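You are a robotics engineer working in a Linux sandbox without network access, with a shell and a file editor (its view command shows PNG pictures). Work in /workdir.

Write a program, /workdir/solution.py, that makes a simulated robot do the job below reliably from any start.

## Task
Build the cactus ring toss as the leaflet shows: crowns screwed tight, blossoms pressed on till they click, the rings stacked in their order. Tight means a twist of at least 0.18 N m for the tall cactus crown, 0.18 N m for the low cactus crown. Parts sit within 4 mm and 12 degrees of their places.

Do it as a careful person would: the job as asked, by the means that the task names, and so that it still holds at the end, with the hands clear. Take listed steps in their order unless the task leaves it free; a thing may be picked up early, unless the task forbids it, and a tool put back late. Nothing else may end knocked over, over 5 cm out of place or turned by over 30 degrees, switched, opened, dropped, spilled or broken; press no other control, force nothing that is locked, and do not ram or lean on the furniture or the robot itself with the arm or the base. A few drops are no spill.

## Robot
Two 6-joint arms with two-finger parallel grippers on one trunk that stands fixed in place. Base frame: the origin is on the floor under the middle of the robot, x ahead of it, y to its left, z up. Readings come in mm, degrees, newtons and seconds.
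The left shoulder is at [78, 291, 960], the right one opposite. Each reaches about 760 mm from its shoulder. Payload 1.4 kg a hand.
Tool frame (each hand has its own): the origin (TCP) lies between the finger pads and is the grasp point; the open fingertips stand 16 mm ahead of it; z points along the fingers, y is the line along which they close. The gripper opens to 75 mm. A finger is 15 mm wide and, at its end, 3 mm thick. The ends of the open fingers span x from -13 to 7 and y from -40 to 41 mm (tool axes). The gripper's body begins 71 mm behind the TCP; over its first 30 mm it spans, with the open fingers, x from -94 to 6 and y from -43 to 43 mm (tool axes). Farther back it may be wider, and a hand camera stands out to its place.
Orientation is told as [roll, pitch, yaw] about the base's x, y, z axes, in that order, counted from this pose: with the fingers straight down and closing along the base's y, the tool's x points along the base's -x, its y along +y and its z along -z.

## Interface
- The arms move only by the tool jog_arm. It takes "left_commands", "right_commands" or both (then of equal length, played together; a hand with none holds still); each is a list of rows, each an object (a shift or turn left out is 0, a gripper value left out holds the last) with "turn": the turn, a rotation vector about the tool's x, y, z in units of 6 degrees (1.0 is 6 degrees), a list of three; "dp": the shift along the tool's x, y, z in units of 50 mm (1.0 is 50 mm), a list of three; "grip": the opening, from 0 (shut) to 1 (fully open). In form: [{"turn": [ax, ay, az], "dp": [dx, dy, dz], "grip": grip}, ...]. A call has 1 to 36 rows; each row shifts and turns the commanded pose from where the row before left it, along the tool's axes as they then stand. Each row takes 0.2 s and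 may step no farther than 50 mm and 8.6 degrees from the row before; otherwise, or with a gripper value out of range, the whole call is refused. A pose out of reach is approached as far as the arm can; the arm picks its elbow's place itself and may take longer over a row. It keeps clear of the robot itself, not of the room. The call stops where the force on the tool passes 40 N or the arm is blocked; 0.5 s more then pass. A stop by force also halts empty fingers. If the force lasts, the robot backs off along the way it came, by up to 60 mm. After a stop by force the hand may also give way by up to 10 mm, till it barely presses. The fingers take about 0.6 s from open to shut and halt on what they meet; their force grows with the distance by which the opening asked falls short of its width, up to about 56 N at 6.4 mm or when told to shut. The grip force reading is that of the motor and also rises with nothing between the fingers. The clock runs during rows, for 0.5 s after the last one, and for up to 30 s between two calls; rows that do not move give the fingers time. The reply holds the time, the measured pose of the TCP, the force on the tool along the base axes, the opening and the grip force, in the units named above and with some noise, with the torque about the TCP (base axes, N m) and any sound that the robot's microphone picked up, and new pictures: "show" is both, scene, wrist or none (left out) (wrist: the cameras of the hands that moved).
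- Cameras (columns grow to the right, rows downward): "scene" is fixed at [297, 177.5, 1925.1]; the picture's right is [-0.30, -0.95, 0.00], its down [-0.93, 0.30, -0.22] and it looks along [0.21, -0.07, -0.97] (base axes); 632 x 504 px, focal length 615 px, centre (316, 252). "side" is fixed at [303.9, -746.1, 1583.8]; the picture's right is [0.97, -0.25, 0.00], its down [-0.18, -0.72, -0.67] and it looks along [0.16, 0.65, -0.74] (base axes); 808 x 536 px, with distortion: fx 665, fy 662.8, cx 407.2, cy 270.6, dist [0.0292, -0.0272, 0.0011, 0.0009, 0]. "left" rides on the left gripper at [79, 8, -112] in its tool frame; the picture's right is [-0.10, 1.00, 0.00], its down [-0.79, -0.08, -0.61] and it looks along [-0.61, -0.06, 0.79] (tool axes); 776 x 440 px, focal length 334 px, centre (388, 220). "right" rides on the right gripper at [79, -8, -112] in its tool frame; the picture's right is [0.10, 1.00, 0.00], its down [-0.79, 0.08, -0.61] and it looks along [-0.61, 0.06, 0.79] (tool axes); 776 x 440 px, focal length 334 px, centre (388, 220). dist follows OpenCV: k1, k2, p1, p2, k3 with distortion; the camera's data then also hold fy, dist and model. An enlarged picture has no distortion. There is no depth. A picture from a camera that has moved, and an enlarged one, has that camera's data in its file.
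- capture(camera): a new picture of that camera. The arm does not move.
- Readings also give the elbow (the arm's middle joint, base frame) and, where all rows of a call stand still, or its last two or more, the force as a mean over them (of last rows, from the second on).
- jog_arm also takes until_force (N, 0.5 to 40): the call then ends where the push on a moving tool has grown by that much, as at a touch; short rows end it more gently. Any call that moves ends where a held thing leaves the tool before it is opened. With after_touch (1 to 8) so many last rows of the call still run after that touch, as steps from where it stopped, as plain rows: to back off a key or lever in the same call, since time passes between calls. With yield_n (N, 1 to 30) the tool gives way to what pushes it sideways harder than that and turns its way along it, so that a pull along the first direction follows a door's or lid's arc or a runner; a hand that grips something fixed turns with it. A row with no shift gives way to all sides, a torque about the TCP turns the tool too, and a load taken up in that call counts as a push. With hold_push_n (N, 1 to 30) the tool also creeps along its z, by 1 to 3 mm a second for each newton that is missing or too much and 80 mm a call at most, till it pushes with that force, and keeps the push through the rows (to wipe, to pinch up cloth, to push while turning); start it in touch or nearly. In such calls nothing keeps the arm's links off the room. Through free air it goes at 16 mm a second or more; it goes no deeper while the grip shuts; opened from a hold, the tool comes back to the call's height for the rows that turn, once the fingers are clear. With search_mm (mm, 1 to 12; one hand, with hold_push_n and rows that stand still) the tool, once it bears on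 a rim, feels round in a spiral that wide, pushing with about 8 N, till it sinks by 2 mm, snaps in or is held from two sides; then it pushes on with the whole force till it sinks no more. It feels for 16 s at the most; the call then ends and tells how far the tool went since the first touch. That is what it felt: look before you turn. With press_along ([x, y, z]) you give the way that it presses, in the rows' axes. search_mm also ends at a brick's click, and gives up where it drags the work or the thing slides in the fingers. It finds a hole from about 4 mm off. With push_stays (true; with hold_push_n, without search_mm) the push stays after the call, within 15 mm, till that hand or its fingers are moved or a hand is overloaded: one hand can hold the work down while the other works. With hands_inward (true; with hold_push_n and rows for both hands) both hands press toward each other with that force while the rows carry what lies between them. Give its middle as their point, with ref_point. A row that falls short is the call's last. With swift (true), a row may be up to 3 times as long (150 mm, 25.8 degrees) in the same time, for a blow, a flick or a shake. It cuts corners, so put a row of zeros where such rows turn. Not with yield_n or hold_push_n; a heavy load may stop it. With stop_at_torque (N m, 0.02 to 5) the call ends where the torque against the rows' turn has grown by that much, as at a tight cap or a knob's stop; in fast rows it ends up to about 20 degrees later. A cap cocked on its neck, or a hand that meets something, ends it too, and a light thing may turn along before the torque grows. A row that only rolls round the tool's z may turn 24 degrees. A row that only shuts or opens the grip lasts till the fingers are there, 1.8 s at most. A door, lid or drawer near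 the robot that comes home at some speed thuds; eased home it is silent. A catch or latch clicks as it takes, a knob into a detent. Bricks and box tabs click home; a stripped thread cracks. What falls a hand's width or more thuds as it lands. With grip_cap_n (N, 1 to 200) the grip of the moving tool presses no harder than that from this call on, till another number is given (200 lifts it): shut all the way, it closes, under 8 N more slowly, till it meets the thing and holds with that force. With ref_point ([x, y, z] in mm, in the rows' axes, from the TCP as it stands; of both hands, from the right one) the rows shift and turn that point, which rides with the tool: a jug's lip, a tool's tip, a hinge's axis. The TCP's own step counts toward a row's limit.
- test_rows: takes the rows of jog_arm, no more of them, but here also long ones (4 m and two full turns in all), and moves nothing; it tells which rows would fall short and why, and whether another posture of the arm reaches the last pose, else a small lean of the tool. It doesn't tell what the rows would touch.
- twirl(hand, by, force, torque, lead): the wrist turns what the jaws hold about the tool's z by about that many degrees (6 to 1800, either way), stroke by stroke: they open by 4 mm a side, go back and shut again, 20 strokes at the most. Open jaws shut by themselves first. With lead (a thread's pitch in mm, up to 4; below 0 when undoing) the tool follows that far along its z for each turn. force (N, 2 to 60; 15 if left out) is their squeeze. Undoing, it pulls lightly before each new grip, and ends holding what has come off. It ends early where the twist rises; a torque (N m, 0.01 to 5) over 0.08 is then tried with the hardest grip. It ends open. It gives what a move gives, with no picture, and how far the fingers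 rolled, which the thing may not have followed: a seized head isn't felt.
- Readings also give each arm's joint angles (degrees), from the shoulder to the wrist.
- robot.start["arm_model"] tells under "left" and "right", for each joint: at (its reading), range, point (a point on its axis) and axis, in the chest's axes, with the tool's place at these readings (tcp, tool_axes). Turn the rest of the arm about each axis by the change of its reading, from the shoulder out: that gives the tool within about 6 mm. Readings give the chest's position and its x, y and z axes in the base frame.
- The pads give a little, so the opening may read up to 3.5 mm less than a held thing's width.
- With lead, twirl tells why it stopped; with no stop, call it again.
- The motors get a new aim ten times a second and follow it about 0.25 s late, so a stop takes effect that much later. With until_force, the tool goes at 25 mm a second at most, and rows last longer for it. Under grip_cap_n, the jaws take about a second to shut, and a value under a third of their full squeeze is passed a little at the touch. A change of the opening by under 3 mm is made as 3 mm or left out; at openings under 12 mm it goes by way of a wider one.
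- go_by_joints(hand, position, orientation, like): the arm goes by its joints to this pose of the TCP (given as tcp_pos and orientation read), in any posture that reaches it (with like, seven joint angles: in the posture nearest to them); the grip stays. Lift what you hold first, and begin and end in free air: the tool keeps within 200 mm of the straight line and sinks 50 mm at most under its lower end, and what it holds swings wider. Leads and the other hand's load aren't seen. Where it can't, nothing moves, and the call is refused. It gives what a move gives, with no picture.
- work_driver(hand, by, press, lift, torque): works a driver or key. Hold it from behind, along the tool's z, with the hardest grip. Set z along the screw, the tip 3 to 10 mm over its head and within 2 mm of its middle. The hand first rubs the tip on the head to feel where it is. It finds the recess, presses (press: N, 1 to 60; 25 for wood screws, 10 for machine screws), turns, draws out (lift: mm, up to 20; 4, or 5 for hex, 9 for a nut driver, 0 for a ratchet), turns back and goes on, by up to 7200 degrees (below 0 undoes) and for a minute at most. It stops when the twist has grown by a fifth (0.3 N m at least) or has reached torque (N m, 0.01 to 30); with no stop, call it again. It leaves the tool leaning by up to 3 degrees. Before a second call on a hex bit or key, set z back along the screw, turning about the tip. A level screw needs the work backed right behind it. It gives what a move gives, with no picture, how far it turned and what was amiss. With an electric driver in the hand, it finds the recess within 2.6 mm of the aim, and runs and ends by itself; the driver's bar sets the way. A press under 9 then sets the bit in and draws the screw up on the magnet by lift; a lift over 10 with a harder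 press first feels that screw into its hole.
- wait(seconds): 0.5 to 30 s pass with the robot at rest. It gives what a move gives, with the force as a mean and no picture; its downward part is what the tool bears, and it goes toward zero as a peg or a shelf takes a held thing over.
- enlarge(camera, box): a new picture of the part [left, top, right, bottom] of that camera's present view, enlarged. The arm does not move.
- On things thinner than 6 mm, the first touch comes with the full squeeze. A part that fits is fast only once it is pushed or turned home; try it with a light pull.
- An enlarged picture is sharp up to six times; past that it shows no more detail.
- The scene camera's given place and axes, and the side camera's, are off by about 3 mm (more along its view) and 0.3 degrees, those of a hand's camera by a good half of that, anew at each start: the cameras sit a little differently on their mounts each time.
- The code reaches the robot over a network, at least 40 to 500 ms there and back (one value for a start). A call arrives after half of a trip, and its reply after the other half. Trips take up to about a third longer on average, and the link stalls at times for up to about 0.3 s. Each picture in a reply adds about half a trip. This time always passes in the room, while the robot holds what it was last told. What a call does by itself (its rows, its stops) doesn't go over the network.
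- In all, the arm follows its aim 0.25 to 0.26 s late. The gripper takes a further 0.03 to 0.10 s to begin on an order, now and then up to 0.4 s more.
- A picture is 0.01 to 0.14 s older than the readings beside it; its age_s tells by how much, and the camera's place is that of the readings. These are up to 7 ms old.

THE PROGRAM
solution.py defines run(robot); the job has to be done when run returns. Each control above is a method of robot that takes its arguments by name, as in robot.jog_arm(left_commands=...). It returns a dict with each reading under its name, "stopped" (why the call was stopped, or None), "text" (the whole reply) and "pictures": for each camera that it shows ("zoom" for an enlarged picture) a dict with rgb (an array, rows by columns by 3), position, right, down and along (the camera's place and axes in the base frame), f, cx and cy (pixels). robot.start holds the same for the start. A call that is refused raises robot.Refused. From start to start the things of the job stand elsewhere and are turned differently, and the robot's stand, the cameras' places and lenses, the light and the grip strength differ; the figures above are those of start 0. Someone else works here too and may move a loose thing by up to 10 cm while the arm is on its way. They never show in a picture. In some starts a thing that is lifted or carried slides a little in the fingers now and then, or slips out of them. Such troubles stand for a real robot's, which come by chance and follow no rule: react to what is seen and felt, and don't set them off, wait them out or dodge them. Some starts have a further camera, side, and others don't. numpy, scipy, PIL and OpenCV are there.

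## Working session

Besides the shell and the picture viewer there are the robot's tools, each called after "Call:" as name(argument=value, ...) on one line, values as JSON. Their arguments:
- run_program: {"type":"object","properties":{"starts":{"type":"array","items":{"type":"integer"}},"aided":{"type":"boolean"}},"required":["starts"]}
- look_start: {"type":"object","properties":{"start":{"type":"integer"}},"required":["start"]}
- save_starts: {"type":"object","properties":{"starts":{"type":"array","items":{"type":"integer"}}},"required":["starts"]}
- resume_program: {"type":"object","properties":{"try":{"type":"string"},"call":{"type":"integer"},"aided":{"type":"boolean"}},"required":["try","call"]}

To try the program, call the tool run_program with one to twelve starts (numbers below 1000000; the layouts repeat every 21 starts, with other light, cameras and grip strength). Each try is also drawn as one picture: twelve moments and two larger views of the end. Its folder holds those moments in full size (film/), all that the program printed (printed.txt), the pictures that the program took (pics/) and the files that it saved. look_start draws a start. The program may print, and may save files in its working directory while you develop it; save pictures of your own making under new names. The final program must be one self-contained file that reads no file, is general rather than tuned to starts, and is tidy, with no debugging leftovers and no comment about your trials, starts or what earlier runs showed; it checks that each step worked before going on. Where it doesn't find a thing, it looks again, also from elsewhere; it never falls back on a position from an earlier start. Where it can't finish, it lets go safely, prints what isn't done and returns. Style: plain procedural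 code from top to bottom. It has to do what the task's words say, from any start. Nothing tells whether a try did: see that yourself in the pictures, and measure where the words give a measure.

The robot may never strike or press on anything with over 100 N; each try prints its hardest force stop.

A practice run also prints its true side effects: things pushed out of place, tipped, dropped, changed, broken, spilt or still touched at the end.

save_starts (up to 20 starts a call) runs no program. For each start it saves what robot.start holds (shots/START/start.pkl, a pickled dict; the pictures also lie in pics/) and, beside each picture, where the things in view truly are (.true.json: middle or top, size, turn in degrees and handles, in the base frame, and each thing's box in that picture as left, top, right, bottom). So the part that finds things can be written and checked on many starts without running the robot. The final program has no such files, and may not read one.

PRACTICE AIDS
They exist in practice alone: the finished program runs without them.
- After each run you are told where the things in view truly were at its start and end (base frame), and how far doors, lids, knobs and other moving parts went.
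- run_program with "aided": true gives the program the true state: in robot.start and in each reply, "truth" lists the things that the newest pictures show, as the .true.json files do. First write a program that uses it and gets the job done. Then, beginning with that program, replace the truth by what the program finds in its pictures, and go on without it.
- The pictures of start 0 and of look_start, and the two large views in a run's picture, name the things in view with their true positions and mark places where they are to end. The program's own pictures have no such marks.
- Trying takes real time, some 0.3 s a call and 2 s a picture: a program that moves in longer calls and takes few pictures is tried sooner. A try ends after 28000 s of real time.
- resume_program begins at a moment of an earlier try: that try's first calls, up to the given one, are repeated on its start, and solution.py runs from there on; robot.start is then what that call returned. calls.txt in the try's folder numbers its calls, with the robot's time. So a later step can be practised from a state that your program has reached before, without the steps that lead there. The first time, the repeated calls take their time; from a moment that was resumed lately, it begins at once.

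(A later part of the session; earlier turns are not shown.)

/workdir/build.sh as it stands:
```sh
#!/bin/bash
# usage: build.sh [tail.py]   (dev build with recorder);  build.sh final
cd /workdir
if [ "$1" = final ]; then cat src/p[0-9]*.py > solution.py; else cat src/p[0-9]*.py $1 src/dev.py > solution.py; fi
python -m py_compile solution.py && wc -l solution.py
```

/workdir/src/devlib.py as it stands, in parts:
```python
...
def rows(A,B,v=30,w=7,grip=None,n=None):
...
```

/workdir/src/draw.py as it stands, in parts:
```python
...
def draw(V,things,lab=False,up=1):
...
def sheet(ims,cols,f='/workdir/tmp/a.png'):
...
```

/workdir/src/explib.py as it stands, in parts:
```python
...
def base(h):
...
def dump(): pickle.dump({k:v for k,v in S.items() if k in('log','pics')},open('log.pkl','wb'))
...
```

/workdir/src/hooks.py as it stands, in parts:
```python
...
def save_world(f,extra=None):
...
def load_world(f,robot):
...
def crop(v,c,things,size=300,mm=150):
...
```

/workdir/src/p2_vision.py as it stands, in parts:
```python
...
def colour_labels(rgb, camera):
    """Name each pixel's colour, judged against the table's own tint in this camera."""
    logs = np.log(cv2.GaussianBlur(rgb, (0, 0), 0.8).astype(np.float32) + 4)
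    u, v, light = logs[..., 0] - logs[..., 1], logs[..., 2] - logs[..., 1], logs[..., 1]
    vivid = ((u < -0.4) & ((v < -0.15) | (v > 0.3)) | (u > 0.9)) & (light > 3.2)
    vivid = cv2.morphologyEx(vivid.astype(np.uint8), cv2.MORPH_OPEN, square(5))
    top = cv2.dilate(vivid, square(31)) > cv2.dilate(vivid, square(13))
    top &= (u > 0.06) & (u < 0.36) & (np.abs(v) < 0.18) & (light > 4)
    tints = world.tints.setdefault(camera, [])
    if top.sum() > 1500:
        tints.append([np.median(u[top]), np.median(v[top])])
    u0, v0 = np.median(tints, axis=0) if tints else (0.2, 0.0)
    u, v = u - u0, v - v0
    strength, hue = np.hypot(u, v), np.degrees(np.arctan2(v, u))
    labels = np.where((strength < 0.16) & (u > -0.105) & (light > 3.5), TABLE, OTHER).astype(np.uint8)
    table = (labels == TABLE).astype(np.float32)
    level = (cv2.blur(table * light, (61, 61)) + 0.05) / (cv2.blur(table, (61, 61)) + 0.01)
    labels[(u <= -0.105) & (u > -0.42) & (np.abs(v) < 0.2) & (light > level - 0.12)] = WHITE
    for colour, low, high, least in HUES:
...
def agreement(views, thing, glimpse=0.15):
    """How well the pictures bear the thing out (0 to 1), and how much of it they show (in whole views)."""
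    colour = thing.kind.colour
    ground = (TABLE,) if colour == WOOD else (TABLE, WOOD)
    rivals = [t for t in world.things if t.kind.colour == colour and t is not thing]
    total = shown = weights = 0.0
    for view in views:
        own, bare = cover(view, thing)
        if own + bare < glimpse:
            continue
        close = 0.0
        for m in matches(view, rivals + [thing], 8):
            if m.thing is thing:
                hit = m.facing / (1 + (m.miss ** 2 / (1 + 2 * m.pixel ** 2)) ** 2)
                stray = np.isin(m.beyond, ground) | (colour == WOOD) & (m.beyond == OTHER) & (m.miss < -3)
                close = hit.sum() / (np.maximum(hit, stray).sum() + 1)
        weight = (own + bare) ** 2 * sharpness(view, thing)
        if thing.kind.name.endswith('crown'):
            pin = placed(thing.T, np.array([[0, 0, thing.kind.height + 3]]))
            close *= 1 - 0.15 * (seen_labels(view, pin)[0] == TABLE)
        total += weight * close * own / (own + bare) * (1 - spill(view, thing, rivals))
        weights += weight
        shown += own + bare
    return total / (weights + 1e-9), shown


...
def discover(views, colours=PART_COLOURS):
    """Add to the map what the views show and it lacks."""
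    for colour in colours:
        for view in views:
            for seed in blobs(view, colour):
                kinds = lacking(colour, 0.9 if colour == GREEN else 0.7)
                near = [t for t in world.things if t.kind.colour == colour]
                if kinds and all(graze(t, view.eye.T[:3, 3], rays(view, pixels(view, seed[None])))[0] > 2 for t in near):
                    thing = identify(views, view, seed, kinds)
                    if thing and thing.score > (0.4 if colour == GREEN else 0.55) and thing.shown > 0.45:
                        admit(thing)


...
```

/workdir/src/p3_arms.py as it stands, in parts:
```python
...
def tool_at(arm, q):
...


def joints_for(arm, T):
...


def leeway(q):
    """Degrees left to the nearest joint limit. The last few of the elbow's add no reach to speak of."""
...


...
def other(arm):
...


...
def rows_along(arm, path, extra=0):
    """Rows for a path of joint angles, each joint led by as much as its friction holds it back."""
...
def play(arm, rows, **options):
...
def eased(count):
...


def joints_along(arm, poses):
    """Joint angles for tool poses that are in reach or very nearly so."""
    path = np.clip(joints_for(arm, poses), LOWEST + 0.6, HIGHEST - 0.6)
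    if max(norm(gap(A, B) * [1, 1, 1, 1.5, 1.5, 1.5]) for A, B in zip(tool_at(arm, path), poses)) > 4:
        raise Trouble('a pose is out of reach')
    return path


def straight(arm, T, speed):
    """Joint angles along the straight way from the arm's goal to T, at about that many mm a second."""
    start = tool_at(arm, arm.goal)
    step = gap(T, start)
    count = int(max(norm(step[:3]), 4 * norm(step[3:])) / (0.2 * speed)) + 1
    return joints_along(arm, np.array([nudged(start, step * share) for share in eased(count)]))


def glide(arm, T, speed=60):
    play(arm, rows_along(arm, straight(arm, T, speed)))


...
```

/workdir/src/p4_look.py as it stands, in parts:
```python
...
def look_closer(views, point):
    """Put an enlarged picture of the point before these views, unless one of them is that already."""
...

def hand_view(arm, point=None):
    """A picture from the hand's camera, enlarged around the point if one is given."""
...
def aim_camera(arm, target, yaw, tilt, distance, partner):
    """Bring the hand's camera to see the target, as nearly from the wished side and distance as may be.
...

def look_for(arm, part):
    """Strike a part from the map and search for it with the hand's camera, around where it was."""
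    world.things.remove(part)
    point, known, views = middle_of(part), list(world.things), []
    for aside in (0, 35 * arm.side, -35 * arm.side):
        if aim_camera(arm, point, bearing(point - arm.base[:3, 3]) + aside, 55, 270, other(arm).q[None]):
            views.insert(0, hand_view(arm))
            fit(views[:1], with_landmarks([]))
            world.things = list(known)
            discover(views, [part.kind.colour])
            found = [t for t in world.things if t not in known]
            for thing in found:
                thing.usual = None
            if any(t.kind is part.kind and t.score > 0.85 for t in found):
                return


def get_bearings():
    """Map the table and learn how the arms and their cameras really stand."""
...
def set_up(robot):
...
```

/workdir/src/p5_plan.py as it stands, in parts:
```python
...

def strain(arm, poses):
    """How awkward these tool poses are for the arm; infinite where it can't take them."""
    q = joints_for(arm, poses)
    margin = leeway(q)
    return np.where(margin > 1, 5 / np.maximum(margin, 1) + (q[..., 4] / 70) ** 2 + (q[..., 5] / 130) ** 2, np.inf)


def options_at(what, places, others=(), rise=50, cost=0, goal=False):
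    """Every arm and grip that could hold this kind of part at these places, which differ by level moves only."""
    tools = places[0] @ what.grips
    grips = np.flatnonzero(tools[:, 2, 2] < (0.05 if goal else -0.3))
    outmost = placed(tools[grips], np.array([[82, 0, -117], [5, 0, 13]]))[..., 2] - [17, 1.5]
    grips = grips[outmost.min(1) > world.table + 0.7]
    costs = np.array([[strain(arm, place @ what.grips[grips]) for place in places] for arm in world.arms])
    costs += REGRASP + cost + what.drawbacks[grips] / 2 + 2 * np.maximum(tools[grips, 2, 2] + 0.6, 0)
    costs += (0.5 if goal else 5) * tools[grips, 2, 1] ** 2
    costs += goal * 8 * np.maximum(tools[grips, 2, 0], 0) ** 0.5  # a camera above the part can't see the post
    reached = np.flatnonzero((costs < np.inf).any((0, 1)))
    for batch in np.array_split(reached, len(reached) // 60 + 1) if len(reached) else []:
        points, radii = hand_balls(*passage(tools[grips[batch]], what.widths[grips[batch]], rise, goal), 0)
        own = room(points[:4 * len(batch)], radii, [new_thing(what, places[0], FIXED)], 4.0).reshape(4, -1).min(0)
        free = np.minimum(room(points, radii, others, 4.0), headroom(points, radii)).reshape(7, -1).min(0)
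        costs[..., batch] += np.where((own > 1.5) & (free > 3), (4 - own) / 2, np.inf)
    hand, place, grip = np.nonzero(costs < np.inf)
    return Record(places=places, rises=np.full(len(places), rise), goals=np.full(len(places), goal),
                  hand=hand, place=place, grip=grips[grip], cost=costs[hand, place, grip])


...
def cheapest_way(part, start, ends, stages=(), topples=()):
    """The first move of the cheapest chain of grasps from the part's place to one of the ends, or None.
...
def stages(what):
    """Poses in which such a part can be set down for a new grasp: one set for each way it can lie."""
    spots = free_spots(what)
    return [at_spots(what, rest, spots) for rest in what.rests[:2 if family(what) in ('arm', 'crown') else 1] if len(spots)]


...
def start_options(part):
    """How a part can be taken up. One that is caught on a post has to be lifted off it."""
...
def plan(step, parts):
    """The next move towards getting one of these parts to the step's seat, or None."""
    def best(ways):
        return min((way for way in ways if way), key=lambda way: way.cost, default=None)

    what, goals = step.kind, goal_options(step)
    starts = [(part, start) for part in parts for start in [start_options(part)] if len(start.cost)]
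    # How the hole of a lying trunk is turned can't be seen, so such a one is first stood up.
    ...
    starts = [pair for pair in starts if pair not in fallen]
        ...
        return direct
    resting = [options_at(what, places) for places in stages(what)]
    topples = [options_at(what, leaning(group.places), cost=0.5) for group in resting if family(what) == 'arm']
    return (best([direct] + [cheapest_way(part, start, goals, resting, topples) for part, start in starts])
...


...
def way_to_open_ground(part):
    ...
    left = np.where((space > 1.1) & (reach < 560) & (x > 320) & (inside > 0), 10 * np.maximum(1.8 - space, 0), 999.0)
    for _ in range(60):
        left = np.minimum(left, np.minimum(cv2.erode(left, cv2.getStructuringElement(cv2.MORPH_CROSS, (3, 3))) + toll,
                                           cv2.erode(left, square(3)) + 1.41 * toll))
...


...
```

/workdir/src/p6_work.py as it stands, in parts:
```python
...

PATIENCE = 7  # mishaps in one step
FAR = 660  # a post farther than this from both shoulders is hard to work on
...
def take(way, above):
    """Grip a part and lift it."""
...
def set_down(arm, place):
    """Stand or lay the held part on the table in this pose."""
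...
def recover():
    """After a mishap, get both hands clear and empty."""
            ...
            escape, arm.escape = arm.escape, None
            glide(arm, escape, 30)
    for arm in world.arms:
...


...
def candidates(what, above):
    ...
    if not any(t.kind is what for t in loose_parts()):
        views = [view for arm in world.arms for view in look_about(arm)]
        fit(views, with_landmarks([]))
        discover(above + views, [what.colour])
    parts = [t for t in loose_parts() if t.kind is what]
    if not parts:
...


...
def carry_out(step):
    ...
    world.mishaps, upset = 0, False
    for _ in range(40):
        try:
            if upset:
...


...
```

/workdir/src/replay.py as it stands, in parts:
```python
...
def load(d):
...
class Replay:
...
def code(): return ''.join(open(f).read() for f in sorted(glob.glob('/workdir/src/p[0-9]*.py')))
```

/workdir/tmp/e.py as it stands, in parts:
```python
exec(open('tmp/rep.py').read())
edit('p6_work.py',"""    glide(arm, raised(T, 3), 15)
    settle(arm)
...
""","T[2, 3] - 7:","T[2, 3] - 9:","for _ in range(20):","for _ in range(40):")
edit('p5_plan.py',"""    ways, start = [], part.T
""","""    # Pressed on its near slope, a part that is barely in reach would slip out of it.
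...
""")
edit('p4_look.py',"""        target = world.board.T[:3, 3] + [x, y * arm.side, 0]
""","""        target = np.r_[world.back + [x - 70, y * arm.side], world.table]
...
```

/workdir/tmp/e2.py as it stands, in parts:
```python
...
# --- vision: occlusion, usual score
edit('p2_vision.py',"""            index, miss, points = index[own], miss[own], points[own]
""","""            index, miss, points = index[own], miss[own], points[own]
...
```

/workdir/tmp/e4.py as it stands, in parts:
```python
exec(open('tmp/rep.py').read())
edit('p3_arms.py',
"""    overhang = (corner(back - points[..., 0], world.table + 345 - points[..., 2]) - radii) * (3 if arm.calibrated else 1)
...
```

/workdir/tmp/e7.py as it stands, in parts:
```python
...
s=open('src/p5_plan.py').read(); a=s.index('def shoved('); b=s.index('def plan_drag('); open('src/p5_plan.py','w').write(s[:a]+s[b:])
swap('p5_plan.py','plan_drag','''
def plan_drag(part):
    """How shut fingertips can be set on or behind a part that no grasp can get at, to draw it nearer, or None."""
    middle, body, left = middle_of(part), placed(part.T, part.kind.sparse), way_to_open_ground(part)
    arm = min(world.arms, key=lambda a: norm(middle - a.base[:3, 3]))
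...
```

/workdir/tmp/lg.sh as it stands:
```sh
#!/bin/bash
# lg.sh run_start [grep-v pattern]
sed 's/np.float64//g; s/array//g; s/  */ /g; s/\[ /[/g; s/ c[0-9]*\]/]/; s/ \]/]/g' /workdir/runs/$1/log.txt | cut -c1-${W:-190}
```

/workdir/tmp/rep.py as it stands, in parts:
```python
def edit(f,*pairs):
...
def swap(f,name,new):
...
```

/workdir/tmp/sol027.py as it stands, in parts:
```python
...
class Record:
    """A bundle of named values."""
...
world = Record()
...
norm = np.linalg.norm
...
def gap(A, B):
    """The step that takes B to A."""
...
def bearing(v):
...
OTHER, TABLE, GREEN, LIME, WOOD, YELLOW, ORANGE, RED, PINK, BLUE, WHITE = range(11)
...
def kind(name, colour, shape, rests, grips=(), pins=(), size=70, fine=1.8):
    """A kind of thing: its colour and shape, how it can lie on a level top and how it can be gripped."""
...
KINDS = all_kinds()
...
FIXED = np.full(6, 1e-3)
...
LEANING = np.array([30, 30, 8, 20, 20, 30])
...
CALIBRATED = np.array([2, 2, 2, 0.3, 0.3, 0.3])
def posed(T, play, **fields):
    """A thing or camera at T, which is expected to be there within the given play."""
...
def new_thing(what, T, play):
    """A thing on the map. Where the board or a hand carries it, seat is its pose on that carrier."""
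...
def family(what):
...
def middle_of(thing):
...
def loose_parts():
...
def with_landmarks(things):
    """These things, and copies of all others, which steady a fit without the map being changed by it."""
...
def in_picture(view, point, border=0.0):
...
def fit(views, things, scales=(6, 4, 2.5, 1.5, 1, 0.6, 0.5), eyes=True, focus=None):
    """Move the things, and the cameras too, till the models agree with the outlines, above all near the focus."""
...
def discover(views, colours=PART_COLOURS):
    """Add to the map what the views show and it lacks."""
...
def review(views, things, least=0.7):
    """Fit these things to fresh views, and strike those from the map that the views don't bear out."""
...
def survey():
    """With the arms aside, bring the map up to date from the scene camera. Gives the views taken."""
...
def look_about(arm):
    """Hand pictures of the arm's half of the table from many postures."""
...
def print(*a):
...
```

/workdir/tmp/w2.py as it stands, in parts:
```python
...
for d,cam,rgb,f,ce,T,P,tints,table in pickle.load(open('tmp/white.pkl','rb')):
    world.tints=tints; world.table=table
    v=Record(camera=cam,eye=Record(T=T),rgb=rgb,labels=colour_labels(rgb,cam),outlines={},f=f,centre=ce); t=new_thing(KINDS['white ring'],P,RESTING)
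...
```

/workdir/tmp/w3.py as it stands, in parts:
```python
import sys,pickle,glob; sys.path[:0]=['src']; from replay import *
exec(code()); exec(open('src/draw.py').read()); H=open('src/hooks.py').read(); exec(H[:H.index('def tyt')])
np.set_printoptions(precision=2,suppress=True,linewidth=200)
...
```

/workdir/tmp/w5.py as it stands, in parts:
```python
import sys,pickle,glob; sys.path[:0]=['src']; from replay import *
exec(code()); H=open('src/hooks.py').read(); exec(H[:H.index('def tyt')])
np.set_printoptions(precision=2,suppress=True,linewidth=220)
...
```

```bash
cd /workdir; python - <<'E'
import sys; sys.path.insert(0,'tmp'); from rep import *
edit('p2_vision.py',"    if top.sum() > 1500:\n","    if top.sum() > 1500 and len(tints) < 7:  # the first pictures are those that show most of the table\n",
"""                stray = np.isin(m.beyond, ground) | (colour == WOOD) & (m.beyond == OTHER) & (m.miss < -3)
""","""                stray = np.isin(m.beyond, ground) | (colour == WOOD) & (m.beyond == OTHER) & (m.miss < -3)
                stray &= (colour != WHITE) | (m.miss > -1)  # white in the shade passes for the table
""")
E
sed -i "s/world.tints=tints;/world.tints={k:v[:7] for k,v in tints.items()};/" tmp/w2.py; python tmp/w2.py | awk '{print $1,$2,$6,$8,$NF}' | tail -24 | paste - - ; W=175 tmp/lg.sh 027_start63 | grep -vE 'fit eyes|hole|stroke|lower to|held [0-9]' | sed -n '1,95p'
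```

```text
027_start63 scene 0.99 1.00 0.07	027_start63 right 0.98 0.99 0.07
027_start64 scene 0.98 1.00 0.08	027_start64 right 0.93 0.90 0.18
027_start67 scene 0.99 1.00 0.05	027_start67 right 0.96 0.89 0.21
027_start68 scene 0.99 1.00 0.05	027_start68 right 0.95 0.96 0.17
027_start69 scene 0.91 0.93 0.04	027_start69 right 0.93 0.91 0.12
027_start71 scene 0.95 0.97 0.06	027_start71 right 0.95 0.96 0.13
027_start72 scene 0.99 1.00 0.08	027_start72 right 0.97 0.94 0.19
027_start74 scene 0.98 1.00 0.06	027_start74 right 0.97 0.96 0.11
027_start76 scene 0.99 1.00 0.06	027_start76 right 0.98 0.95 0.14
027_start79 scene 0.95 0.96 0.07	027_start79 right 0.99 1.00 0.06
027_start81 scene 0.97 1.00 0.05	027_start81 right 0.99 1.00 0.06
027_start82 scene 0.94 0.96 0.05	027_start82 right 0.85 0.86 0.07
[18 t10] survey 16 things 17 board (([676.8, 43.]), (-89.8)) [('short trunk', (0.57))]
[48 t93] BEARINGS table 724.6 (([0. , -0.1, -0.5, 1.4, 0.1, -1.5]), ([2.4, -2.2, -2.7, 0.1, -0.8, 0.])) (([-0.2, 0.5, -0.1, 2.8, -0.9, 3.3]), ([10.3, -8.3, 0.2, -0.1, -1.4, 0.
[48 t93] STEP 0 long trunk
[49 t93] survey 1 things 17 board (([676.5, 33.8]), (90.1)) [('yellow blossom', (0.7))]
[51 t93] take right long trunk [538.6 -128.9 744.6] y-3 t53 s-2 -> GOAL [676.7 -71.7 749.6] y45 t54 s0 cost 4.9
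[65 t149] sight slip [-3.5 0.7 0.6 -0.6 -0.9 0.8] part-board [-103. -0.8 168.7] up [0.3 -1.4] ['0.88', '0.96']
[68 t152] sight slip [-0.3 0.1 0.5 -0.2 -0.1 0.3] part-board [-106.6 2.5 146.8] up [0.9 -0.2] ['0.83', '0.99']
[81 t166] sight slip [-0.1 0.1 0.2 -0.3 0.3 0.4] part-board [-105.7 0.3 128.] up [0.4 -0.3] ['0.74', '0.98']
[92 t180] on post long trunk [0.2 -0. 0.5 0.8 -0.6 0.] 0.81
[92 t180] STEP 1 long trunk
[95 t197] survey 1 things 17 board (([676.5, 33.6]), (90.1)) [('yellow blossom', (0.7))]
[96 t197] take left long trunk [445.8 240.6 744.6] y-7 t47 s0 -> GOAL [676.5 48.6 749.6] y-15 t48 s-0 cost 4.3
[110 t232] sight slip [0.9 0.8 -0.3 -1. 0.6 1.1] part-board [17. -2.6 117.7] up [0.2 -1.4] ['0.91', '0.85']
[113 t236] sight slip [0.1 0.6 0.1 -0.4 -0.3 0.4] part-board [17.3 1.9 102.4] up [-0. -1.2] ['0.95', '0.79']
[125 t249] sight slip [1.7 0.1 0.7 -0.7 1.5 0.7] part-board [15.3 -1.1 88.2] up [0.7 -1.1] ['0.94', '0.83']
[131 t262] felt [0.9 0.1 -9.4 -0. -0.1 -0.]
[134 t264] sight slip [0.3 -0.9 -0.3 0.9 0.9 -1.2] part-board [14.6 -0.1 75.6] up [1.1 1.3] ['0.90', '0.74']
[139 t276] felt [1.1 0.8 -2.8 0.1 -0.4 -0.1]
[145 t282] on post long trunk [-0.1 -0.4 0.8 0.2 -0.2 -0.] 0.84
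[145 t282] STEP 2 cactus arm
[148 t299] survey 1 things 17 board (([676.5, 33.6]), (90.1)) [('yellow blossom', (0.7))]
[148 t299] pull left [676.4 48.7 768.6] y-15 t54 s-0 by [-37.6 13.7 0.]
[160 t332] survey 1 things 17 board (([644.9, 47.3]), (94.9)) [('yellow blossom', (0.7))]
[163 t332] take left cactus arm [489.6 253.2 738.3] y1 t54 s1 -> stage [522. 2.6 729.5] y48 t44 s13 cost 14.0
[173 t366] sight slip [-0.6 0.9 -0.9 -0.7 -0.8 -0.] part-board [-32.7 124.9 47.3] up [-14.1 1.3] 
[181 t384] survey 2 things 17 board (([644.9, 47.3]), (94.9)) [('yellow blossom', (0.7))]
[183 t384] take right cactus arm [494.5 11.7 755.] y-3 t22 s7 -> stage [471.3 -253.7 729.5] y41 t20 s4 cost 9.2
[194 t417] sight slip [-0.6 0.3 -3. -1.1 -6.3 -3.2] part-board [-286.1 201.2 51.2] up [-14.7 -13.5] 
[200 t430] survey 1 things 17 board (([644.9, 47.4]), (94.9)) [('yellow blossom', (0.7))]
[203 t430] take right cactus arm [446. -263.4 755.2] y-31 t43 s14 -> GOAL [653.9 -57.7 789.6] y35 t42 s-0 cost 4.5
[217 t466] sight slip [-3. 2.1 -2.1 -2.7 -5.2 -4.6] part-board [-100.6 1.8 167.7] up [-4.4 -2.5] ['0.74', '0.95']
[217 t466] cactus arm: a pose is out of reach
[217 t466] cactus arm: a pose is out of reach
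[220 t480] sight slip [0.1 -0.1 -0.3 -0.4 -1.4 -1.3] part-board [-28.5 174.6 50.3] up [10.7 -16.] 
[227 t495] survey 2 things 17 board (([644.9, 47.3]), (94.9)) [('yellow blossom', (0.7))]
[229 t495] take right cactus arm [486. -20.7 755.4] y32 t39 s18 -> GOAL [653.8 -57.8 789.6] y13 t48 s-0 cost 4.3
[241 t527] sight slip [2.2 -0.2 -0.5 0.7 1.4 -0.2] part-board [-103.5 3.6 163.8] up [1.4 0.7] ['0.85', '0.95']
[244 t530] sight slip [0.4 -0.2 -0.6 0.4 0.7 0.1] part-board [-104.4 3.6 150.] up [0.9 0.6] ['0.90', '0.95']
[257 t543] sight slip [0.1 -0.1 -0.7 -0.1 0. 0.2] part-board [-105.8 0.7 128.5] up [-0.3 -0.5] ['0.89', '0.96']
[266 t553] on post cactus arm [-0.2 0.7 1.6 2.6 -1. 0.8] 0.93
[266 t553] STEP 3 cactus arm
[269 t569] survey 1 things 17 board (([644.8, 47.4]), (94.8)) [('yellow blossom', (0.7))]
[271 t569] drag left cactus arm [794.2 344.3 739.] y8 t60 s19 at [14.5 -24.1 9.] by [-31. 48.8 0.] press 1.1
[283 t603] looked for [763.3 393.1 738.7] [(([799.5, 460.5, 739.]), '0.98'), (([759.2, 394.9, 738.6]), '0.98')]
[285 t609] survey 1 things 17 board (([644.8, 47.5]), (94.8)) [('yellow blossom', (0.7))]
[286 t609] drag left cactus arm [759.2 394.9 738.6] y5 t57 s-0 at [30.8 -15.3 20.3] by [-109. 30.3 0.] press 0.7
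[300 t648] looked for [649.3 425.4 738.5] [(([799.5, 460.5, 739.]), '0.98'), (([654.3, 421.8, 738.7]), '0.98')]
[302 t654] survey 1 things 17 board (([644.8, 47.4]), (94.8)) [('yellow blossom', (0.7))]
[304 t654] take left cactus arm [654.3 421.8 738.7] y-6 t36 s-1 -> stage [506.6 6. 741.2] y-102 t36 s-0 cost 18.9
[316 t683] sight slip [3.4 0.4 2.2 -0.1 -0.4 -0.4] part-board [-22.2 142.1 58.] up [-11.2 -56.2] 
[323 t700] survey 1 things 17 board (([644.8, 47.5]), (94.8)) [('yellow blossom', (0.7))]
[325 t700] take right cactus arm [480. -20. 738.3] y72 t54 s-8 -> stage [439.4 -257. 729.6] y102 t45 s-12 cost 14.0
[336 t737] sight slip [-1.1 -0.5 0.6 0.9 -0.3 0.7] part-board [-284.9 232.4 47.7] up [12.9 -7.2] 
[343 t749] survey 2 things 17 board (([644.8, 47.5]), (94.8)) [('yellow blossom', (0.7))]
[344 t749] take right cactus arm [479.9 -210.7 738.9] y57 t19 s0 -> stage [473.7 -56.7 741.2] y114 t18 s-0 cost 18.6
[353 t775] sight slip [1.2 0.5 -1.3 0.5 1.5 -0.3] part-board [-91.2 179.7 61.3] up [-23.3 52.3] 
[360 t794] survey 1 things 17 board (([644.8, 47.5]), (94.8)) [('yellow blossom', (0.7))]
[362 t794] take left cactus arm [480. -20. 738.3] y-61 t54 s7 -> stage [531.3 93.7 729.6] y-102 t42 s-14 cost 13.8
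[371 t816] SAYS ['stopped in row 7 (left hand): the held thing left the tool; the commanded pose is now the measured one']
[371 t818] cactus arm: stopped in row 7 (left hand): the held thing left the tool; the commanded pose is now the measured one
[377 t829] survey 2 things 17 board (([644.8, 47.4]), (94.8)) [('yellow blossom', (0.7))]
[378 t829] take left cactus arm [462.9 -12.4 738.9] y-36 t53 s-0 -> stage [531.3 93.7 729.6] y-96 t44 s-13 cost 13.6
[387 t858] sight slip [3. 0.2 0. 0.6 0.2 0.3] part-board [53.4 111.8 51.] up [-10.6 10.3] 
[394 t872] survey 2 things 17 board (([644.8, 47.5]), (94.8)) [('yellow blossom', (0.7)), ('cactus arm', (0.79))]
[395 t872] take left cactus arm [505. 109.9 755.1] y11 t39 s-16 -> GOAL [643.6 62.4 789.6] y-40 t36 s-0 cost 5.0
[406 t903] sight slip [-3. -3.4 -1.1 1.3 -8.6 3.1] part-board [9.7 0.3 121.4] up [-6.9 5.2] ['0.89', '0.92']
[406 t903] cactus arm: a pose is out of reach
[406 t903] cactus arm: a pose is out of reach
[409 t916] sight slip [-1.1 -0.1 1.1 2.1 -4.3 3.5] part-board [-143.2 110.1 53.1] up [-0.5 17.8] 
[415 t932] survey 1 things 17 board (([644.8, 47.4]), (94.8)) [('yellow blossom', (0.7)), ('cactus arm', (0.79))]
[417 t932] take left cactus arm [540. -80. 755.2] y-31 t52 s-17 -> GOAL [643.5 62.3 789.6] y-40 t48 s-0 cost 4.4
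[427 t954] SAYS ['stopped in row 12 (left hand): the held thing left the tool; the commanded pose is now the measured one']
[427 t958] cactus arm: stopped in row 12 (left hand): the held thing left the tool; the commanded pose is now the measured one
[432 t967] survey 2 things 17 board (([644.8, 47.5]), (94.8)) [('yellow blossom', (0.7))]
[433 t967] take left cactus arm [525.3 161.2 738.7] y-55 t17 s0 -> stage [483.1 170.8 741.2] y-18 t18 s0 cost 25.7
[444 t995] sight slip [-0.7 0.7 -0.1 1.4 1.3 -0.5] part-board [137.4 152.6 59.6] up [-54.3 18.2] 
[450 t1009] survey 1 things 17 board (([644.8, 47.5]), (94.8)) [('yellow blossom', (0.7))]
[452 t1009] take left cactus arm [460. 200. 738.3] y72 t0 s0 -> stage [517.2 -22.4 741.2] y119 t0 s0 cost 22.9
[461 t1034] sight slip [-1.3 0.4 -3.5 0.8 0.1 0.4] part-board [-58.7 128.9 63.] up [-49.8 -28.4] 
[467 t1050] survey 1 things 17 board (([644.8, 47.5]), (94.8)) [('yellow blossom', (0.7))]
[469 t1050] take left cactus arm [480. -20. 738.3] y30 t36 s-0 -> stage [569.1 -217.7 729.6] y-79 t61 s13 cost 17.1
[478 t1075] SAYS ['stopped in row 6 (left hand): the held thing left the tool; the commanded pose is now the measured one']
[478 t1077] cactus arm: stopped in row 6 (left hand): the held thing left the tool; the commanded pose is now the measured one
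[482 t1090] STEP 4 short trunk
[484 t1090] survey 2 things 17 board (([644.8, 47.5]), (94.8)) [('yellow blossom', (0.7)), ('cactus arm', (0.79)), ('cactus arm', (0.7))]
[514 t1169] short trunk: no short trunk is to be seen
[515 t1169] survey 1 things 17 board (([644.8, 47.5]), (94.8)) [('yellow blossom', (0.7)), ('cactus arm', (0.79)), ('cactus arm', (0.7))]
[545 t1257] short trunk: no short trunk is to be seen
[546 t1257] survey 1 things 17 board (([644.8, 47.5]), (94.8)) [('yellow blossom', (0.7)), ('cactus arm', (0.79)), ('cactus arm', (0.7))]
[576 t1355] short trunk: no short trunk is to be seen
[577 t1355] survey 1 things 17 board (([644.8, 47.5]), (94.8)) [('yellow blossom', (0.7)), ('cactus arm', (0.79)), ('cactus arm', (0.7))]
[607 t1440] short trunk: no short trunk is to be seen
[609 t1440] survey 2 things 18 board (([644.8, 47.5]), (94.8)) [('yellow blossom', (0.7)), ('cactus arm', (0.79)), ('cactus arm', (0.7))]
[639 t1534] short trunk: no short trunk is to be seen
[639 t1534] STEP 10 barrel
```

```bash
cd /workdir; cat > tmp/tp.py <<'E'
import glob,re
for d in sorted(glob.glob('runs/0[12]*_start*')):
    try: L=open(d+'/log.txt').read()
    except: continue
    m=re.search(r'BEARINGS table ([\d.]+)',L)
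    if not m: continue
    tb=float(m.group(1)); rows=[l for l in L.split('\n') if re.search(r' take \w+ cactus arm|STEP|held thing left',l)]
    out=[]
    for a,b in zip(rows,rows[1:]):
        if '-> stage' in a and ' take ' in b:
            f=lambda s:[float(x) for x in s.split()]
            to=f(re.search(r'stage \[([^\]]*)\]',a).group(1)); fr=f(re.search(r'cactus arm \[([^\]]*)\]',b).group(1))
            out.append('%.0f>%.0f%s'%(to[2]-tb,fr[2]-tb,'G' if 'GOAL' in b else ''))
    if out: print(d[5:],*out)
E
python tmp/tp.py
```

```text
022_start14 17>14 17>14
022_start3 5>26 5>14 5>26 17>26
024_start10 5>14G 17>14 5>15G
024_start23 17>14 5>14G 17>14 5>14G
024_start28 17>14G
024_start3 17>14G 5>29G
024_start33 5>14G 17>14G
024_start35 17>14G
026_start56 17>14 17>14 17>14
027_start63 5>30 5>31G 17>14 5>14 17>14 5>30G 17>14 17>14
027_start64 5>14G 5>14 17>14G 17>14 5>14 17>14G
027_start67 17>14G 5>14 5>30G
027_start68 17>14G
027_start69 17>14 5>30G 5>14G 17>14G
027_start71 5>14 5>14G 5>14G
027_start72 17>14G 17>14 5>14G 17>14G
027_start74 17>14G 17>14G 17>14G
027_start76 17>14G 17>14G 17>14G
027_start79 17>14G 17>14 5>30 5>14 17>14 5>30 5>14 17>14 5>14G 17>14G
027_start81 17>14 17>14 5>14G
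027_start82 17>14G 17>14 5>14 5>30 5>42G 17>14 5>14G 5>14G
```

```bash
cd /workdir; cat > tmp/s1.py <<'E'
import sys,pickle,glob; sys.path[:0]=['src']; from replay import *
exec(code()); exec(open('src/draw.py').read()); H=open('src/hooks.py').read(); exec(H[:H.index('def tyt')])
d='027_start63'; R=Replay(d,514); n,steps=load_world('runs/%s/w_04.pkl'%d,R); R.n=n; world.robot=R
world.reply=R.L[n][2]
print([(t.kind.name,middle_of(t),round(t.score,2)) for t in world.things if t.kind.colour==GREEN])
above=survey()
print([(t.kind.name,middle_of(t),round(t.score,2)) for t in world.things if t.kind.colour==GREEN and not t.carrier])
views=[]
try:
    for arm in world.arms: views+=look_about(arm)
except End as e: print(e)
fit(views,with_landmarks([]))
c=np.array([478,50,740.]); vs=[v for v in above+views if in_picture(v,c,.05)]
sheet([crop(v,c,world.things,300,200) for v in vs[:8]],4)
for v in above+views: v.outlines={}
pickle.dump([(v.camera,v.rgb,v.labels,v.f,v.centre,v.eye.T) for v in above+views],open('tmp/s1.pkl','wb')); save_world('tmp/s1w.pkl')
E
python tmp/s1.py
```

```text
[('cactus arm', array([799.5, 460.5, 739. ]), np.float64(0.98)), ('tall crown', array([413.4,  67.1, 740.8]), np.float64(0.99)), ('low crown', array([562.8,  -6.6, 741. ]), np.float64(0.98)), ('short trunk', array([490.6,  60.4, 735.1]), np.float64(0.92)), ('long trunk', array([653.6, -57.7, 768.6]), np.float64(0.81)), ('long trunk', array([643.4,  62.6, 768.6]), np.float64(0.84)), ('cactus arm', array([655.2, -78.7, 819.6]), np.float64(0.93))]
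[('cactus arm', array([799.5, 460.5, 739. ]), np.float64(0.98)), ('tall crown', array([413.4,  67.1, 740.8]), np.float64(0.99)), ('low crown', array([562.8,  -6.6, 741. ]), np.float64(0.98)), ('cactus arm', array([475.3,  27.9, 752. ]), np.float64(0.79)), ('cactus arm', array([490.2,  56. , 750.9]), np.float64(0.7))]
```

View /workdir/tmp/a.png

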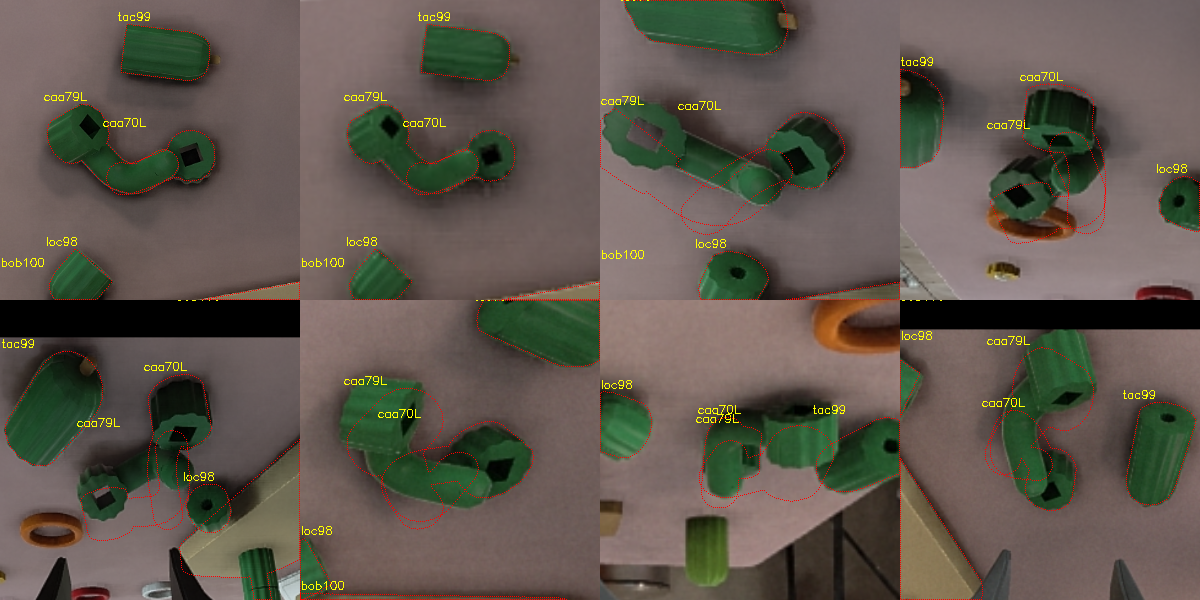

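```bash
cd /workdir; cat > tmp/s2.py <<'E'
import sys,pickle,glob; sys.path[:0]=['src']; from replay import *
exec(code()); exec(open('src/draw.py').read()); H=open('src/hooks.py').read(); exec(H[:H.index('def tyt')])
load_world('tmp/s1w.pkl',None)
vs=[Record(camera=c,rgb=r,labels=l,f=f,centre=ce,eye=posed(T,FIXED if c=='scene' else CALIBRATED),outlines={}) for c,r,l,f,ce,T in pickle.load(open('tmp/s1.pkl','rb'))]
world.overview=vs[1]
show=lambda:print([(t.kind.name,middle_of(t),round(float(t.score),2)) for t in world.things if t.kind.colour==GREEN and not t.carrier])
t0=time.time(); review(vs,[t for t in loose_parts() if t.kind.colour==GREEN and t.score<.85],0.85); show()
discover(vs,[GREEN]); show(); print(time.time()-t0)
c=np.array([478,50,740.]); vs=[v for v in vs if in_picture(v,c,.05)]
sheet([crop(v,c,world.things,300,200) for v in vs[:1]+vs[2:5]],4)
E
python tmp/s2.py
```

```text
[('cactus arm', array([799.5, 460.5, 739. ]), 0.98), ('tall crown', array([413.4,  67.1, 740.8]), 0.99), ('low crown', array([562.8,  -6.6, 741. ]), 0.98)]
[('cactus arm', array([799.5, 460.5, 739. ]), 0.98), ('tall crown', array([413.4,  67.1, 740.8]), 0.99), ('low crown', array([562.8,  -6.6, 741. ]), 0.98), ('cactus arm', array([475. ,  27.3, 751. ]), 0.75), ('short trunk', array([483.9,  76.3, 735.2]), 0.87)]
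10.65123724937439
```

View /workdir/tmp/a.png

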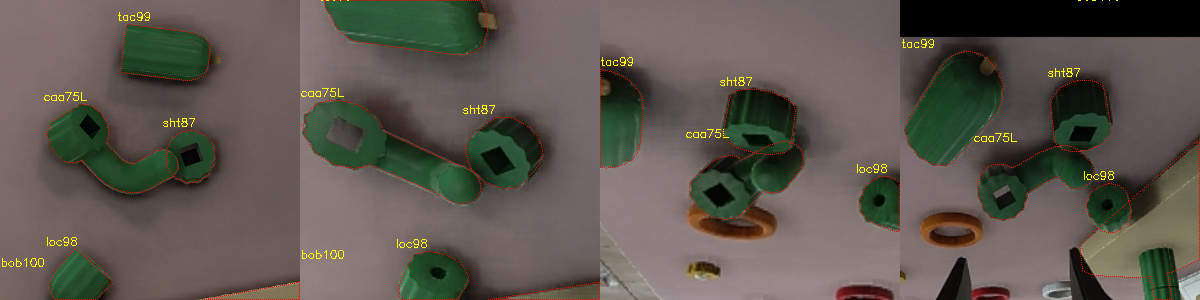

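```bash
cd /workdir; cp -r src tmp/src027; python - <<'E'
import sys; sys.path.insert(0,'tmp'); from rep import *
edit('p2_vision.py',"""                    if thing and thing.score > (0.4 if colour == GREEN else 0.55) and thing.shown > 0.45:
""","""                    if thing and thing.score > (0.4 if colour == GREEN else 0.55) and thing.shown > 0.45:
                        thing.usual = 1.0 if all(v.camera == 'scene' for v in views) else None
""")
swap('p4_look.py','look_for','''
def look_for(arm, part):
    """Strike a part and its doubtful neighbours from the map, and search that place with the hand's camera."""
    point, views = middle_of(part), []
    doubtful = [t for t in loose_parts() if t.kind.colour == part.kind.colour and t.score < 0.85]
    known = [t for t in world.things if t is not part and (t not in doubtful or norm(middle_of(t) - point) > 80)]
    for aside in (0, 35 * arm.side, -35 * arm.side):
        if aim_camera(arm, point, bearing(point - arm.base[:3, 3]) + aside, 55, 270, other(arm).q[None]):
            views.insert(0, hand_view(arm))
            world.things = list(known)
            fit(views[:1], with_landmarks([]))
            discover(views, [part.kind.colour])
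            if any(t.kind is part.kind and t.score > 0.85 for t in world.things if t not in known):
                return
    if not views:
        world.things = known
''')
edit('p6_work.py',"""        views = [view for arm in world.arms for view in look_about(arm)]
        fit(views, with_landmarks([]))
        discover(above + views, [what.colour])
""","""        views = above + [view for arm in world.arms for view in look_about(arm)]
        review(views, [t for t in loose_parts() if t.kind.colour == what.colour and t.score < 0.85], 0.85)
        discover(views, [what.colour])
""","PATIENCE = 7 ","PATIENCE = 11 ","range(40):\n        try","range(60):\n        try",
"glide(arm, escape, 30)","glide(arm, escape, 30, slack=40)")
edit('p3_arms.py','''def joints_along(arm, poses):
    """Joint angles for tool poses that are in reach or very nearly so."""''','''def joints_along(arm, poses, slack=4):
    """Joint angles for tool poses that are in reach, or short of it by no more than the slack."""''',
"zip(tool_at(arm, path), poses)) > 4:","zip(tool_at(arm, path), poses)) > slack:",
"def straight(arm, T, speed):","def straight(arm, T, speed, slack=4):",
"for share in eased(count)]))\n","for share in eased(count)]), slack)\n",
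"""def glide(arm, T, speed=60):
    play(arm, rows_along(arm, straight(arm, T, speed)))""","""def glide(arm, T, speed, slack=4):
    play(arm, rows_along(arm, straight(arm, T, speed, slack)))""")
edit('p5_plan.py','''def strain(arm, poses):
    """How awkward these tool poses are for the arm; infinite where it can't take them."""
    q = joints_for(arm, poses)
    margin = leeway(q)
    return np.where(margin > 1, 5 / np.maximum(margin, 1) + (q[..., 4] / 70) ** 2 + (q[..., 5] / 130) ** 2, np.inf)
''','''def strain(arm, poses, spare=False):
    """How awkward these tool poses are for the arm; infinite where it can't take them. spare: prefer reach to spare."""
    q = joints_for(arm, poses)
    margin = leeway(q)
    cost = 5 / np.maximum(margin, 1) + (q[..., 4] / 70) ** 2 + (q[..., 5] / 130) ** 2
    return np.where(margin > 1, cost + spare * np.maximum(55 - q[..., 2], 0) / 8, np.inf)
''',"strain(arm, place @ what.grips[grips]) for","strain(arm, place @ what.grips[grips], goal) for",
"what.rests[:2 if family(what) in ('arm', 'crown') else 1] if len(spots)]","what.rests[:{'arm': 3, 'crown': 2}.get(family(what), 1)] if len(spots)]",
"for group in resting if family(what) == 'arm']","for group in resting[:2] if family(what) == 'arm']")
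E
grep -n "glide(" src/p*.py | grep -vE ", [0-9.]+\)|\* stride|def glide|slack"
cat > src/t_stand.py <<'E'


def run(robot):
    set_up(robot)
    get_bearings()
    what = KINDS['cactus arm']
    res = []
    for i in range(7):
        try:
            above = survey()
            parts = sorted([t for t in loose_parts() if t.kind is what], key=lambda t: norm(middle_of(t) - [350, 0, 740]))
            for part in parts:
                look_closer(above, middle_of(part))
                sets = stages(what)
                places = sets[2][world.dice.random(len(sets[2])) < 0.12]
                way = cheapest_way(part, start_options(part), [options_at(what, places)], [options_at(what, p) for p in sets[:2]])
                if way:
                    break
            take(way, above)
            set_down(way.arm, way.to)
            if way.to[2, 2] > 0.9:
                views = [hand_view(way.arm)]
                probe = new_thing(what, way.to, LEANING)
                fit(views, with_landmarks([probe]), focus=middle_of(probe))
                res.append('%.2f' % agreement(views, probe)[0])
                print('STOOD', res[-1], gap(probe.T, way.to))
        except Trouble as trouble:
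            print('trouble:', trouble)
            recover()
    survey()
    SUMMARY.extend(res)
E
./build.sh src/t_stand.py
```

```text
2272 solution.py
```

Call:
run_program(starts=[63,64,79])

```text
start 63: the program ran to its end; ended at 432 s after 192 calls; force stops 0; side effects: none; picture: runs/028_start63/film.png
truly, at the start (base frame, mm): game board middle [676.0, 37.0, 795.0], turned 90.0 degrees; long trunk piece middle [446.0, 243.0, 740.0], turned -173.0 degrees; cactus arm middle [799.0, 462.0, 734.0], turned -84.0 degrees; short trunk piece middle [491.0, 64.0, 731.0], turned 107.0 degrees; cactus arm middle [491.0, 256.0, 734.0], turned -90.0 degrees; long trunk piece middle [539.0, -124.0, 740.0], turned 43.0 degrees; cactus arm middle [794.0, 346.0, 734.0], turned -89.0 degrees; barrel cactus middle [463.0, 326.0, 752.0], turned -50.0 degrees; toss ring middle [560.0, -292.0, 725.0], turned 24.0 degrees; toss ring middle [455.0, -96.0, 725.0], turned -5.0 degrees; toss ring middle [654.0, -247.0, 725.0], turned -5.0 degrees; toss ring middle [713.0, -388.0, 725.0], turned -103.0 degrees; tall cactus crown middle [415.0, 74.0, 737.0], turned -10.0 degrees; cactus blossom middle [454.0, -364.0, 727.0], turned -98.0 degrees; low cactus crown middle [558.0, -7.0, 737.0], turned 43.0 degrees; cactus blossom middle [419.0, -233.0, 727.0], turned -99.0 degrees
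truly, at the end (base frame, mm): game board middle [676.0, 37.0, 795.0], turned 90.0 degrees; long trunk piece middle [446.0, 244.0, 740.0], turned -173.0 degrees; cactus arm middle [799.0, 462.0, 734.0], turned -84.0 degrees; short trunk piece middle [491.0, 64.0, 731.0], turned 107.0 degrees; cactus arm middle [654.0, -266.0, 736.0], turned -43.0 degrees; long trunk piece middle [539.0, -124.0, 740.0], turned 43.0 degrees; cactus arm middle [794.0, 346.0, 734.0], turned -89.0 degrees; barrel cactus middle [499.0, 409.0, 752.0], turned -51.0 degrees; toss ring middle [560.0, -292.0, 725.0], turned 24.0 degrees; toss ring middle [455.0, -96.0, 725.0], turned -5.0 degrees; toss ring middle [653.0, -243.0, 725.0], turned -5.0 degrees; toss ring middle [713.0, -388.0, 725.0], turned -103.0 degrees; tall cactus crown middle [415.0, 74.0, 737.0], turned -10.0 degrees; cactus blossom middle [454.0, -364.0, 727.0], turned -98.0 degrees; low cactus crown middle [558.0, -7.0, 737.0], turned 43.0 degrees; cactus blossom middle [419.0, -233.0, 727.0], turned -99.0 degrees
[192 t431 c74] END 0.81 0.96 0.22 rss ['200600', '173700']

start 64: the program ran to its end; ended at 416 s after 182 calls; force stops 0; side effects: none; picture: runs/028_start64/film.png
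truly, at the start (base frame, mm): game board middle [555.0, 30.0, 795.0], turned -90.0 degrees; long trunk piece middle [438.0, 193.0, 740.0], turned 58.0 degrees; cactus arm middle [702.0, 291.0, 734.0], turned -30.0 degrees; short trunk piece middle [330.0, -116.0, 731.0], turned 122.0 degrees; cactus arm middle [628.0, 395.0, 750.0], turned -67.0 degrees; long trunk piece middle [382.0, -17.0, 740.0], turned -86.0 degrees; cactus arm middle [540.0, 294.0, 746.0], turned -82.0 degrees; barrel cactus middle [294.0, 133.0, 752.0], turned -156.0 degrees; toss ring middle [425.0, -145.0, 725.0], turned -36.0 degrees; toss ring middle [443.0, -285.0, 725.0], turned 12.0 degrees; toss ring middle [592.0, -229.0, 725.0], turned 6.0 degrees; toss ring middle [696.0, -366.0, 725.0], turned 1.0 degrees; tall cactus crown middle [322.0, 249.0, 737.0], turned -63.0 degrees; cactus blossom middle [331.0, 15.0, 727.0], turned 121.0 degrees; low cactus crown middle [397.0, 56.0, 737.0], turned -15.0 degrees; cactus blossom middle [297.0, -33.0, 727.0], turned -16.0 degrees
truly, at the end (base frame, mm): game board middle [555.0, 30.0, 795.0], turned -90.0 degrees; long trunk piece middle [438.0, 193.0, 740.0], turned 58.0 degrees; cactus arm middle [702.0, 291.0, 734.0], turned -30.0 degrees; short trunk piece middle [330.0, -116.0, 731.0], turned 122.0 degrees; cactus arm middle [628.0, 395.0, 750.0], turned -67.0 degrees; long trunk piece middle [382.0, -17.0, 740.0], turned -86.0 degrees; cactus arm middle [373.0, 102.0, 734.0], turned 9.0 degrees; barrel cactus middle [294.0, 133.0, 752.0], turned -156.0 degrees; toss ring middle [425.0, -145.0, 725.0], turned -36.0 degrees; toss ring middle [443.0, -285.0, 725.0], turned 12.0 degrees; toss ring middle [599.0, -232.0, 725.0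], turned 14.0 degrees; toss ring middle [696.0, -366.0, 725.0], turned 1.0 degrees; tall cactus crown middle [322.0, 249.0, 737.0], turned -63.0 degrees; cactus blossom middle [331.0, 15.0, 727.0], turned 121.0 degrees; low cactus crown middle [402.0, 52.0, 736.0], turned -37.0 degrees; cactus blossom middle [297.0, -33.0, 727.0], turned -16.0 degrees
[182 t414 c76] END 0.97 0.66 0.96 0.96 0.31 0.53 0.16 rss ['190436', '163544']

start 79: the program ran to its end; ended at 408 s after 179 calls; force stops 0; side effects: none; picture: runs/028_start79/film.png
truly, at the start (base frame, mm): game board middle [467.0, 143.0, 795.0], turned -89.0 degrees; long trunk piece middle [340.0, 343.0, 740.0], turned 3.0 degrees; cactus arm middle [196.0, 129.0, 734.0], turned -34.0 degrees; short trunk piece middle [352.0, 241.0, 731.0], turned -160.0 degrees; cactus arm middle [301.0, 173.0, 734.0], turned -108.0 degrees; long trunk piece middle [477.0, -76.0, 740.0], turned 159.0 degrees; cactus arm middle [699.0, 460.0, 734.0], turned -81.0 degrees; barrel cactus middle [269.0, 418.0, 752.0], turned 165.0 degrees; toss ring middle [249.0, -72.0, 725.0], turned 131.0 degrees; toss ring middle [427.0, -271.0, 725.0], turned -62.0 degrees; toss ring middle [572.0, -195.0, 725.0], turned 163.0 degrees; toss ring middle [477.0, -157.0, 725.0], turned -142.0 degrees; tall cactus crown middle [355.0, -138.0, 737.0], turned -161.0 degrees; cactus blossom middle [369.0, -41.0, 727.0], turned -43.0 degrees; low cactus crown middle [210.0, 303.0, 737.0], turned -121.0 degrees; cactus blossom middle [278.0, 29.0, 727.0], turned 42.0 degrees
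truly, at the end (base frame, mm): game board middle [467.0, 143.0, 795.0], turned -89.0 degrees; long trunk piece middle [340.0, 343.0, 740.0], turned 3.0 degrees; cactus arm middle [355.0, 29.0, 750.0], turned -74.0 degrees; short trunk piece middle [352.0, 241.0, 731.0], turned -160.0 degrees; cactus arm middle [373.0, 405.0, 734.0], turned 167.0 degrees; long trunk piece middle [477.0, -76.0, 740.0], turned 159.0 degrees; cactus arm middle [699.0, 460.0, 734.0], turned -81.0 degrees; barrel cactus middle [269.0, 418.0, 752.0], turned 165.0 degrees; toss ring middle [249.0, -72.0, 725.0], turned 131.0 degrees; toss ring middle [427.0, -271.0, 725.0], turned -62.0 degrees; toss ring middle [572.0, -195.0, 725.0], turned 163.0 degrees; toss ring middle [477.0, -157.0, 725.0], turned -142.0 degrees; tall cactus crown middle [355.0, -138.0, 737.0], turned -161.0 degrees; cactus blossom middle [369.0, -41.0, 727.0], turned -43.0 degrees; low cactus crown middle [210.0, 303.0, 737.0], turned -121.0 degrees; cactus blossom middle [278.0, 29.0, 727.0], turned 42.0 degrees
[179 t408 c78] END 0.96 0.50 0.81 0.71 rss ['193324', '166276']
```

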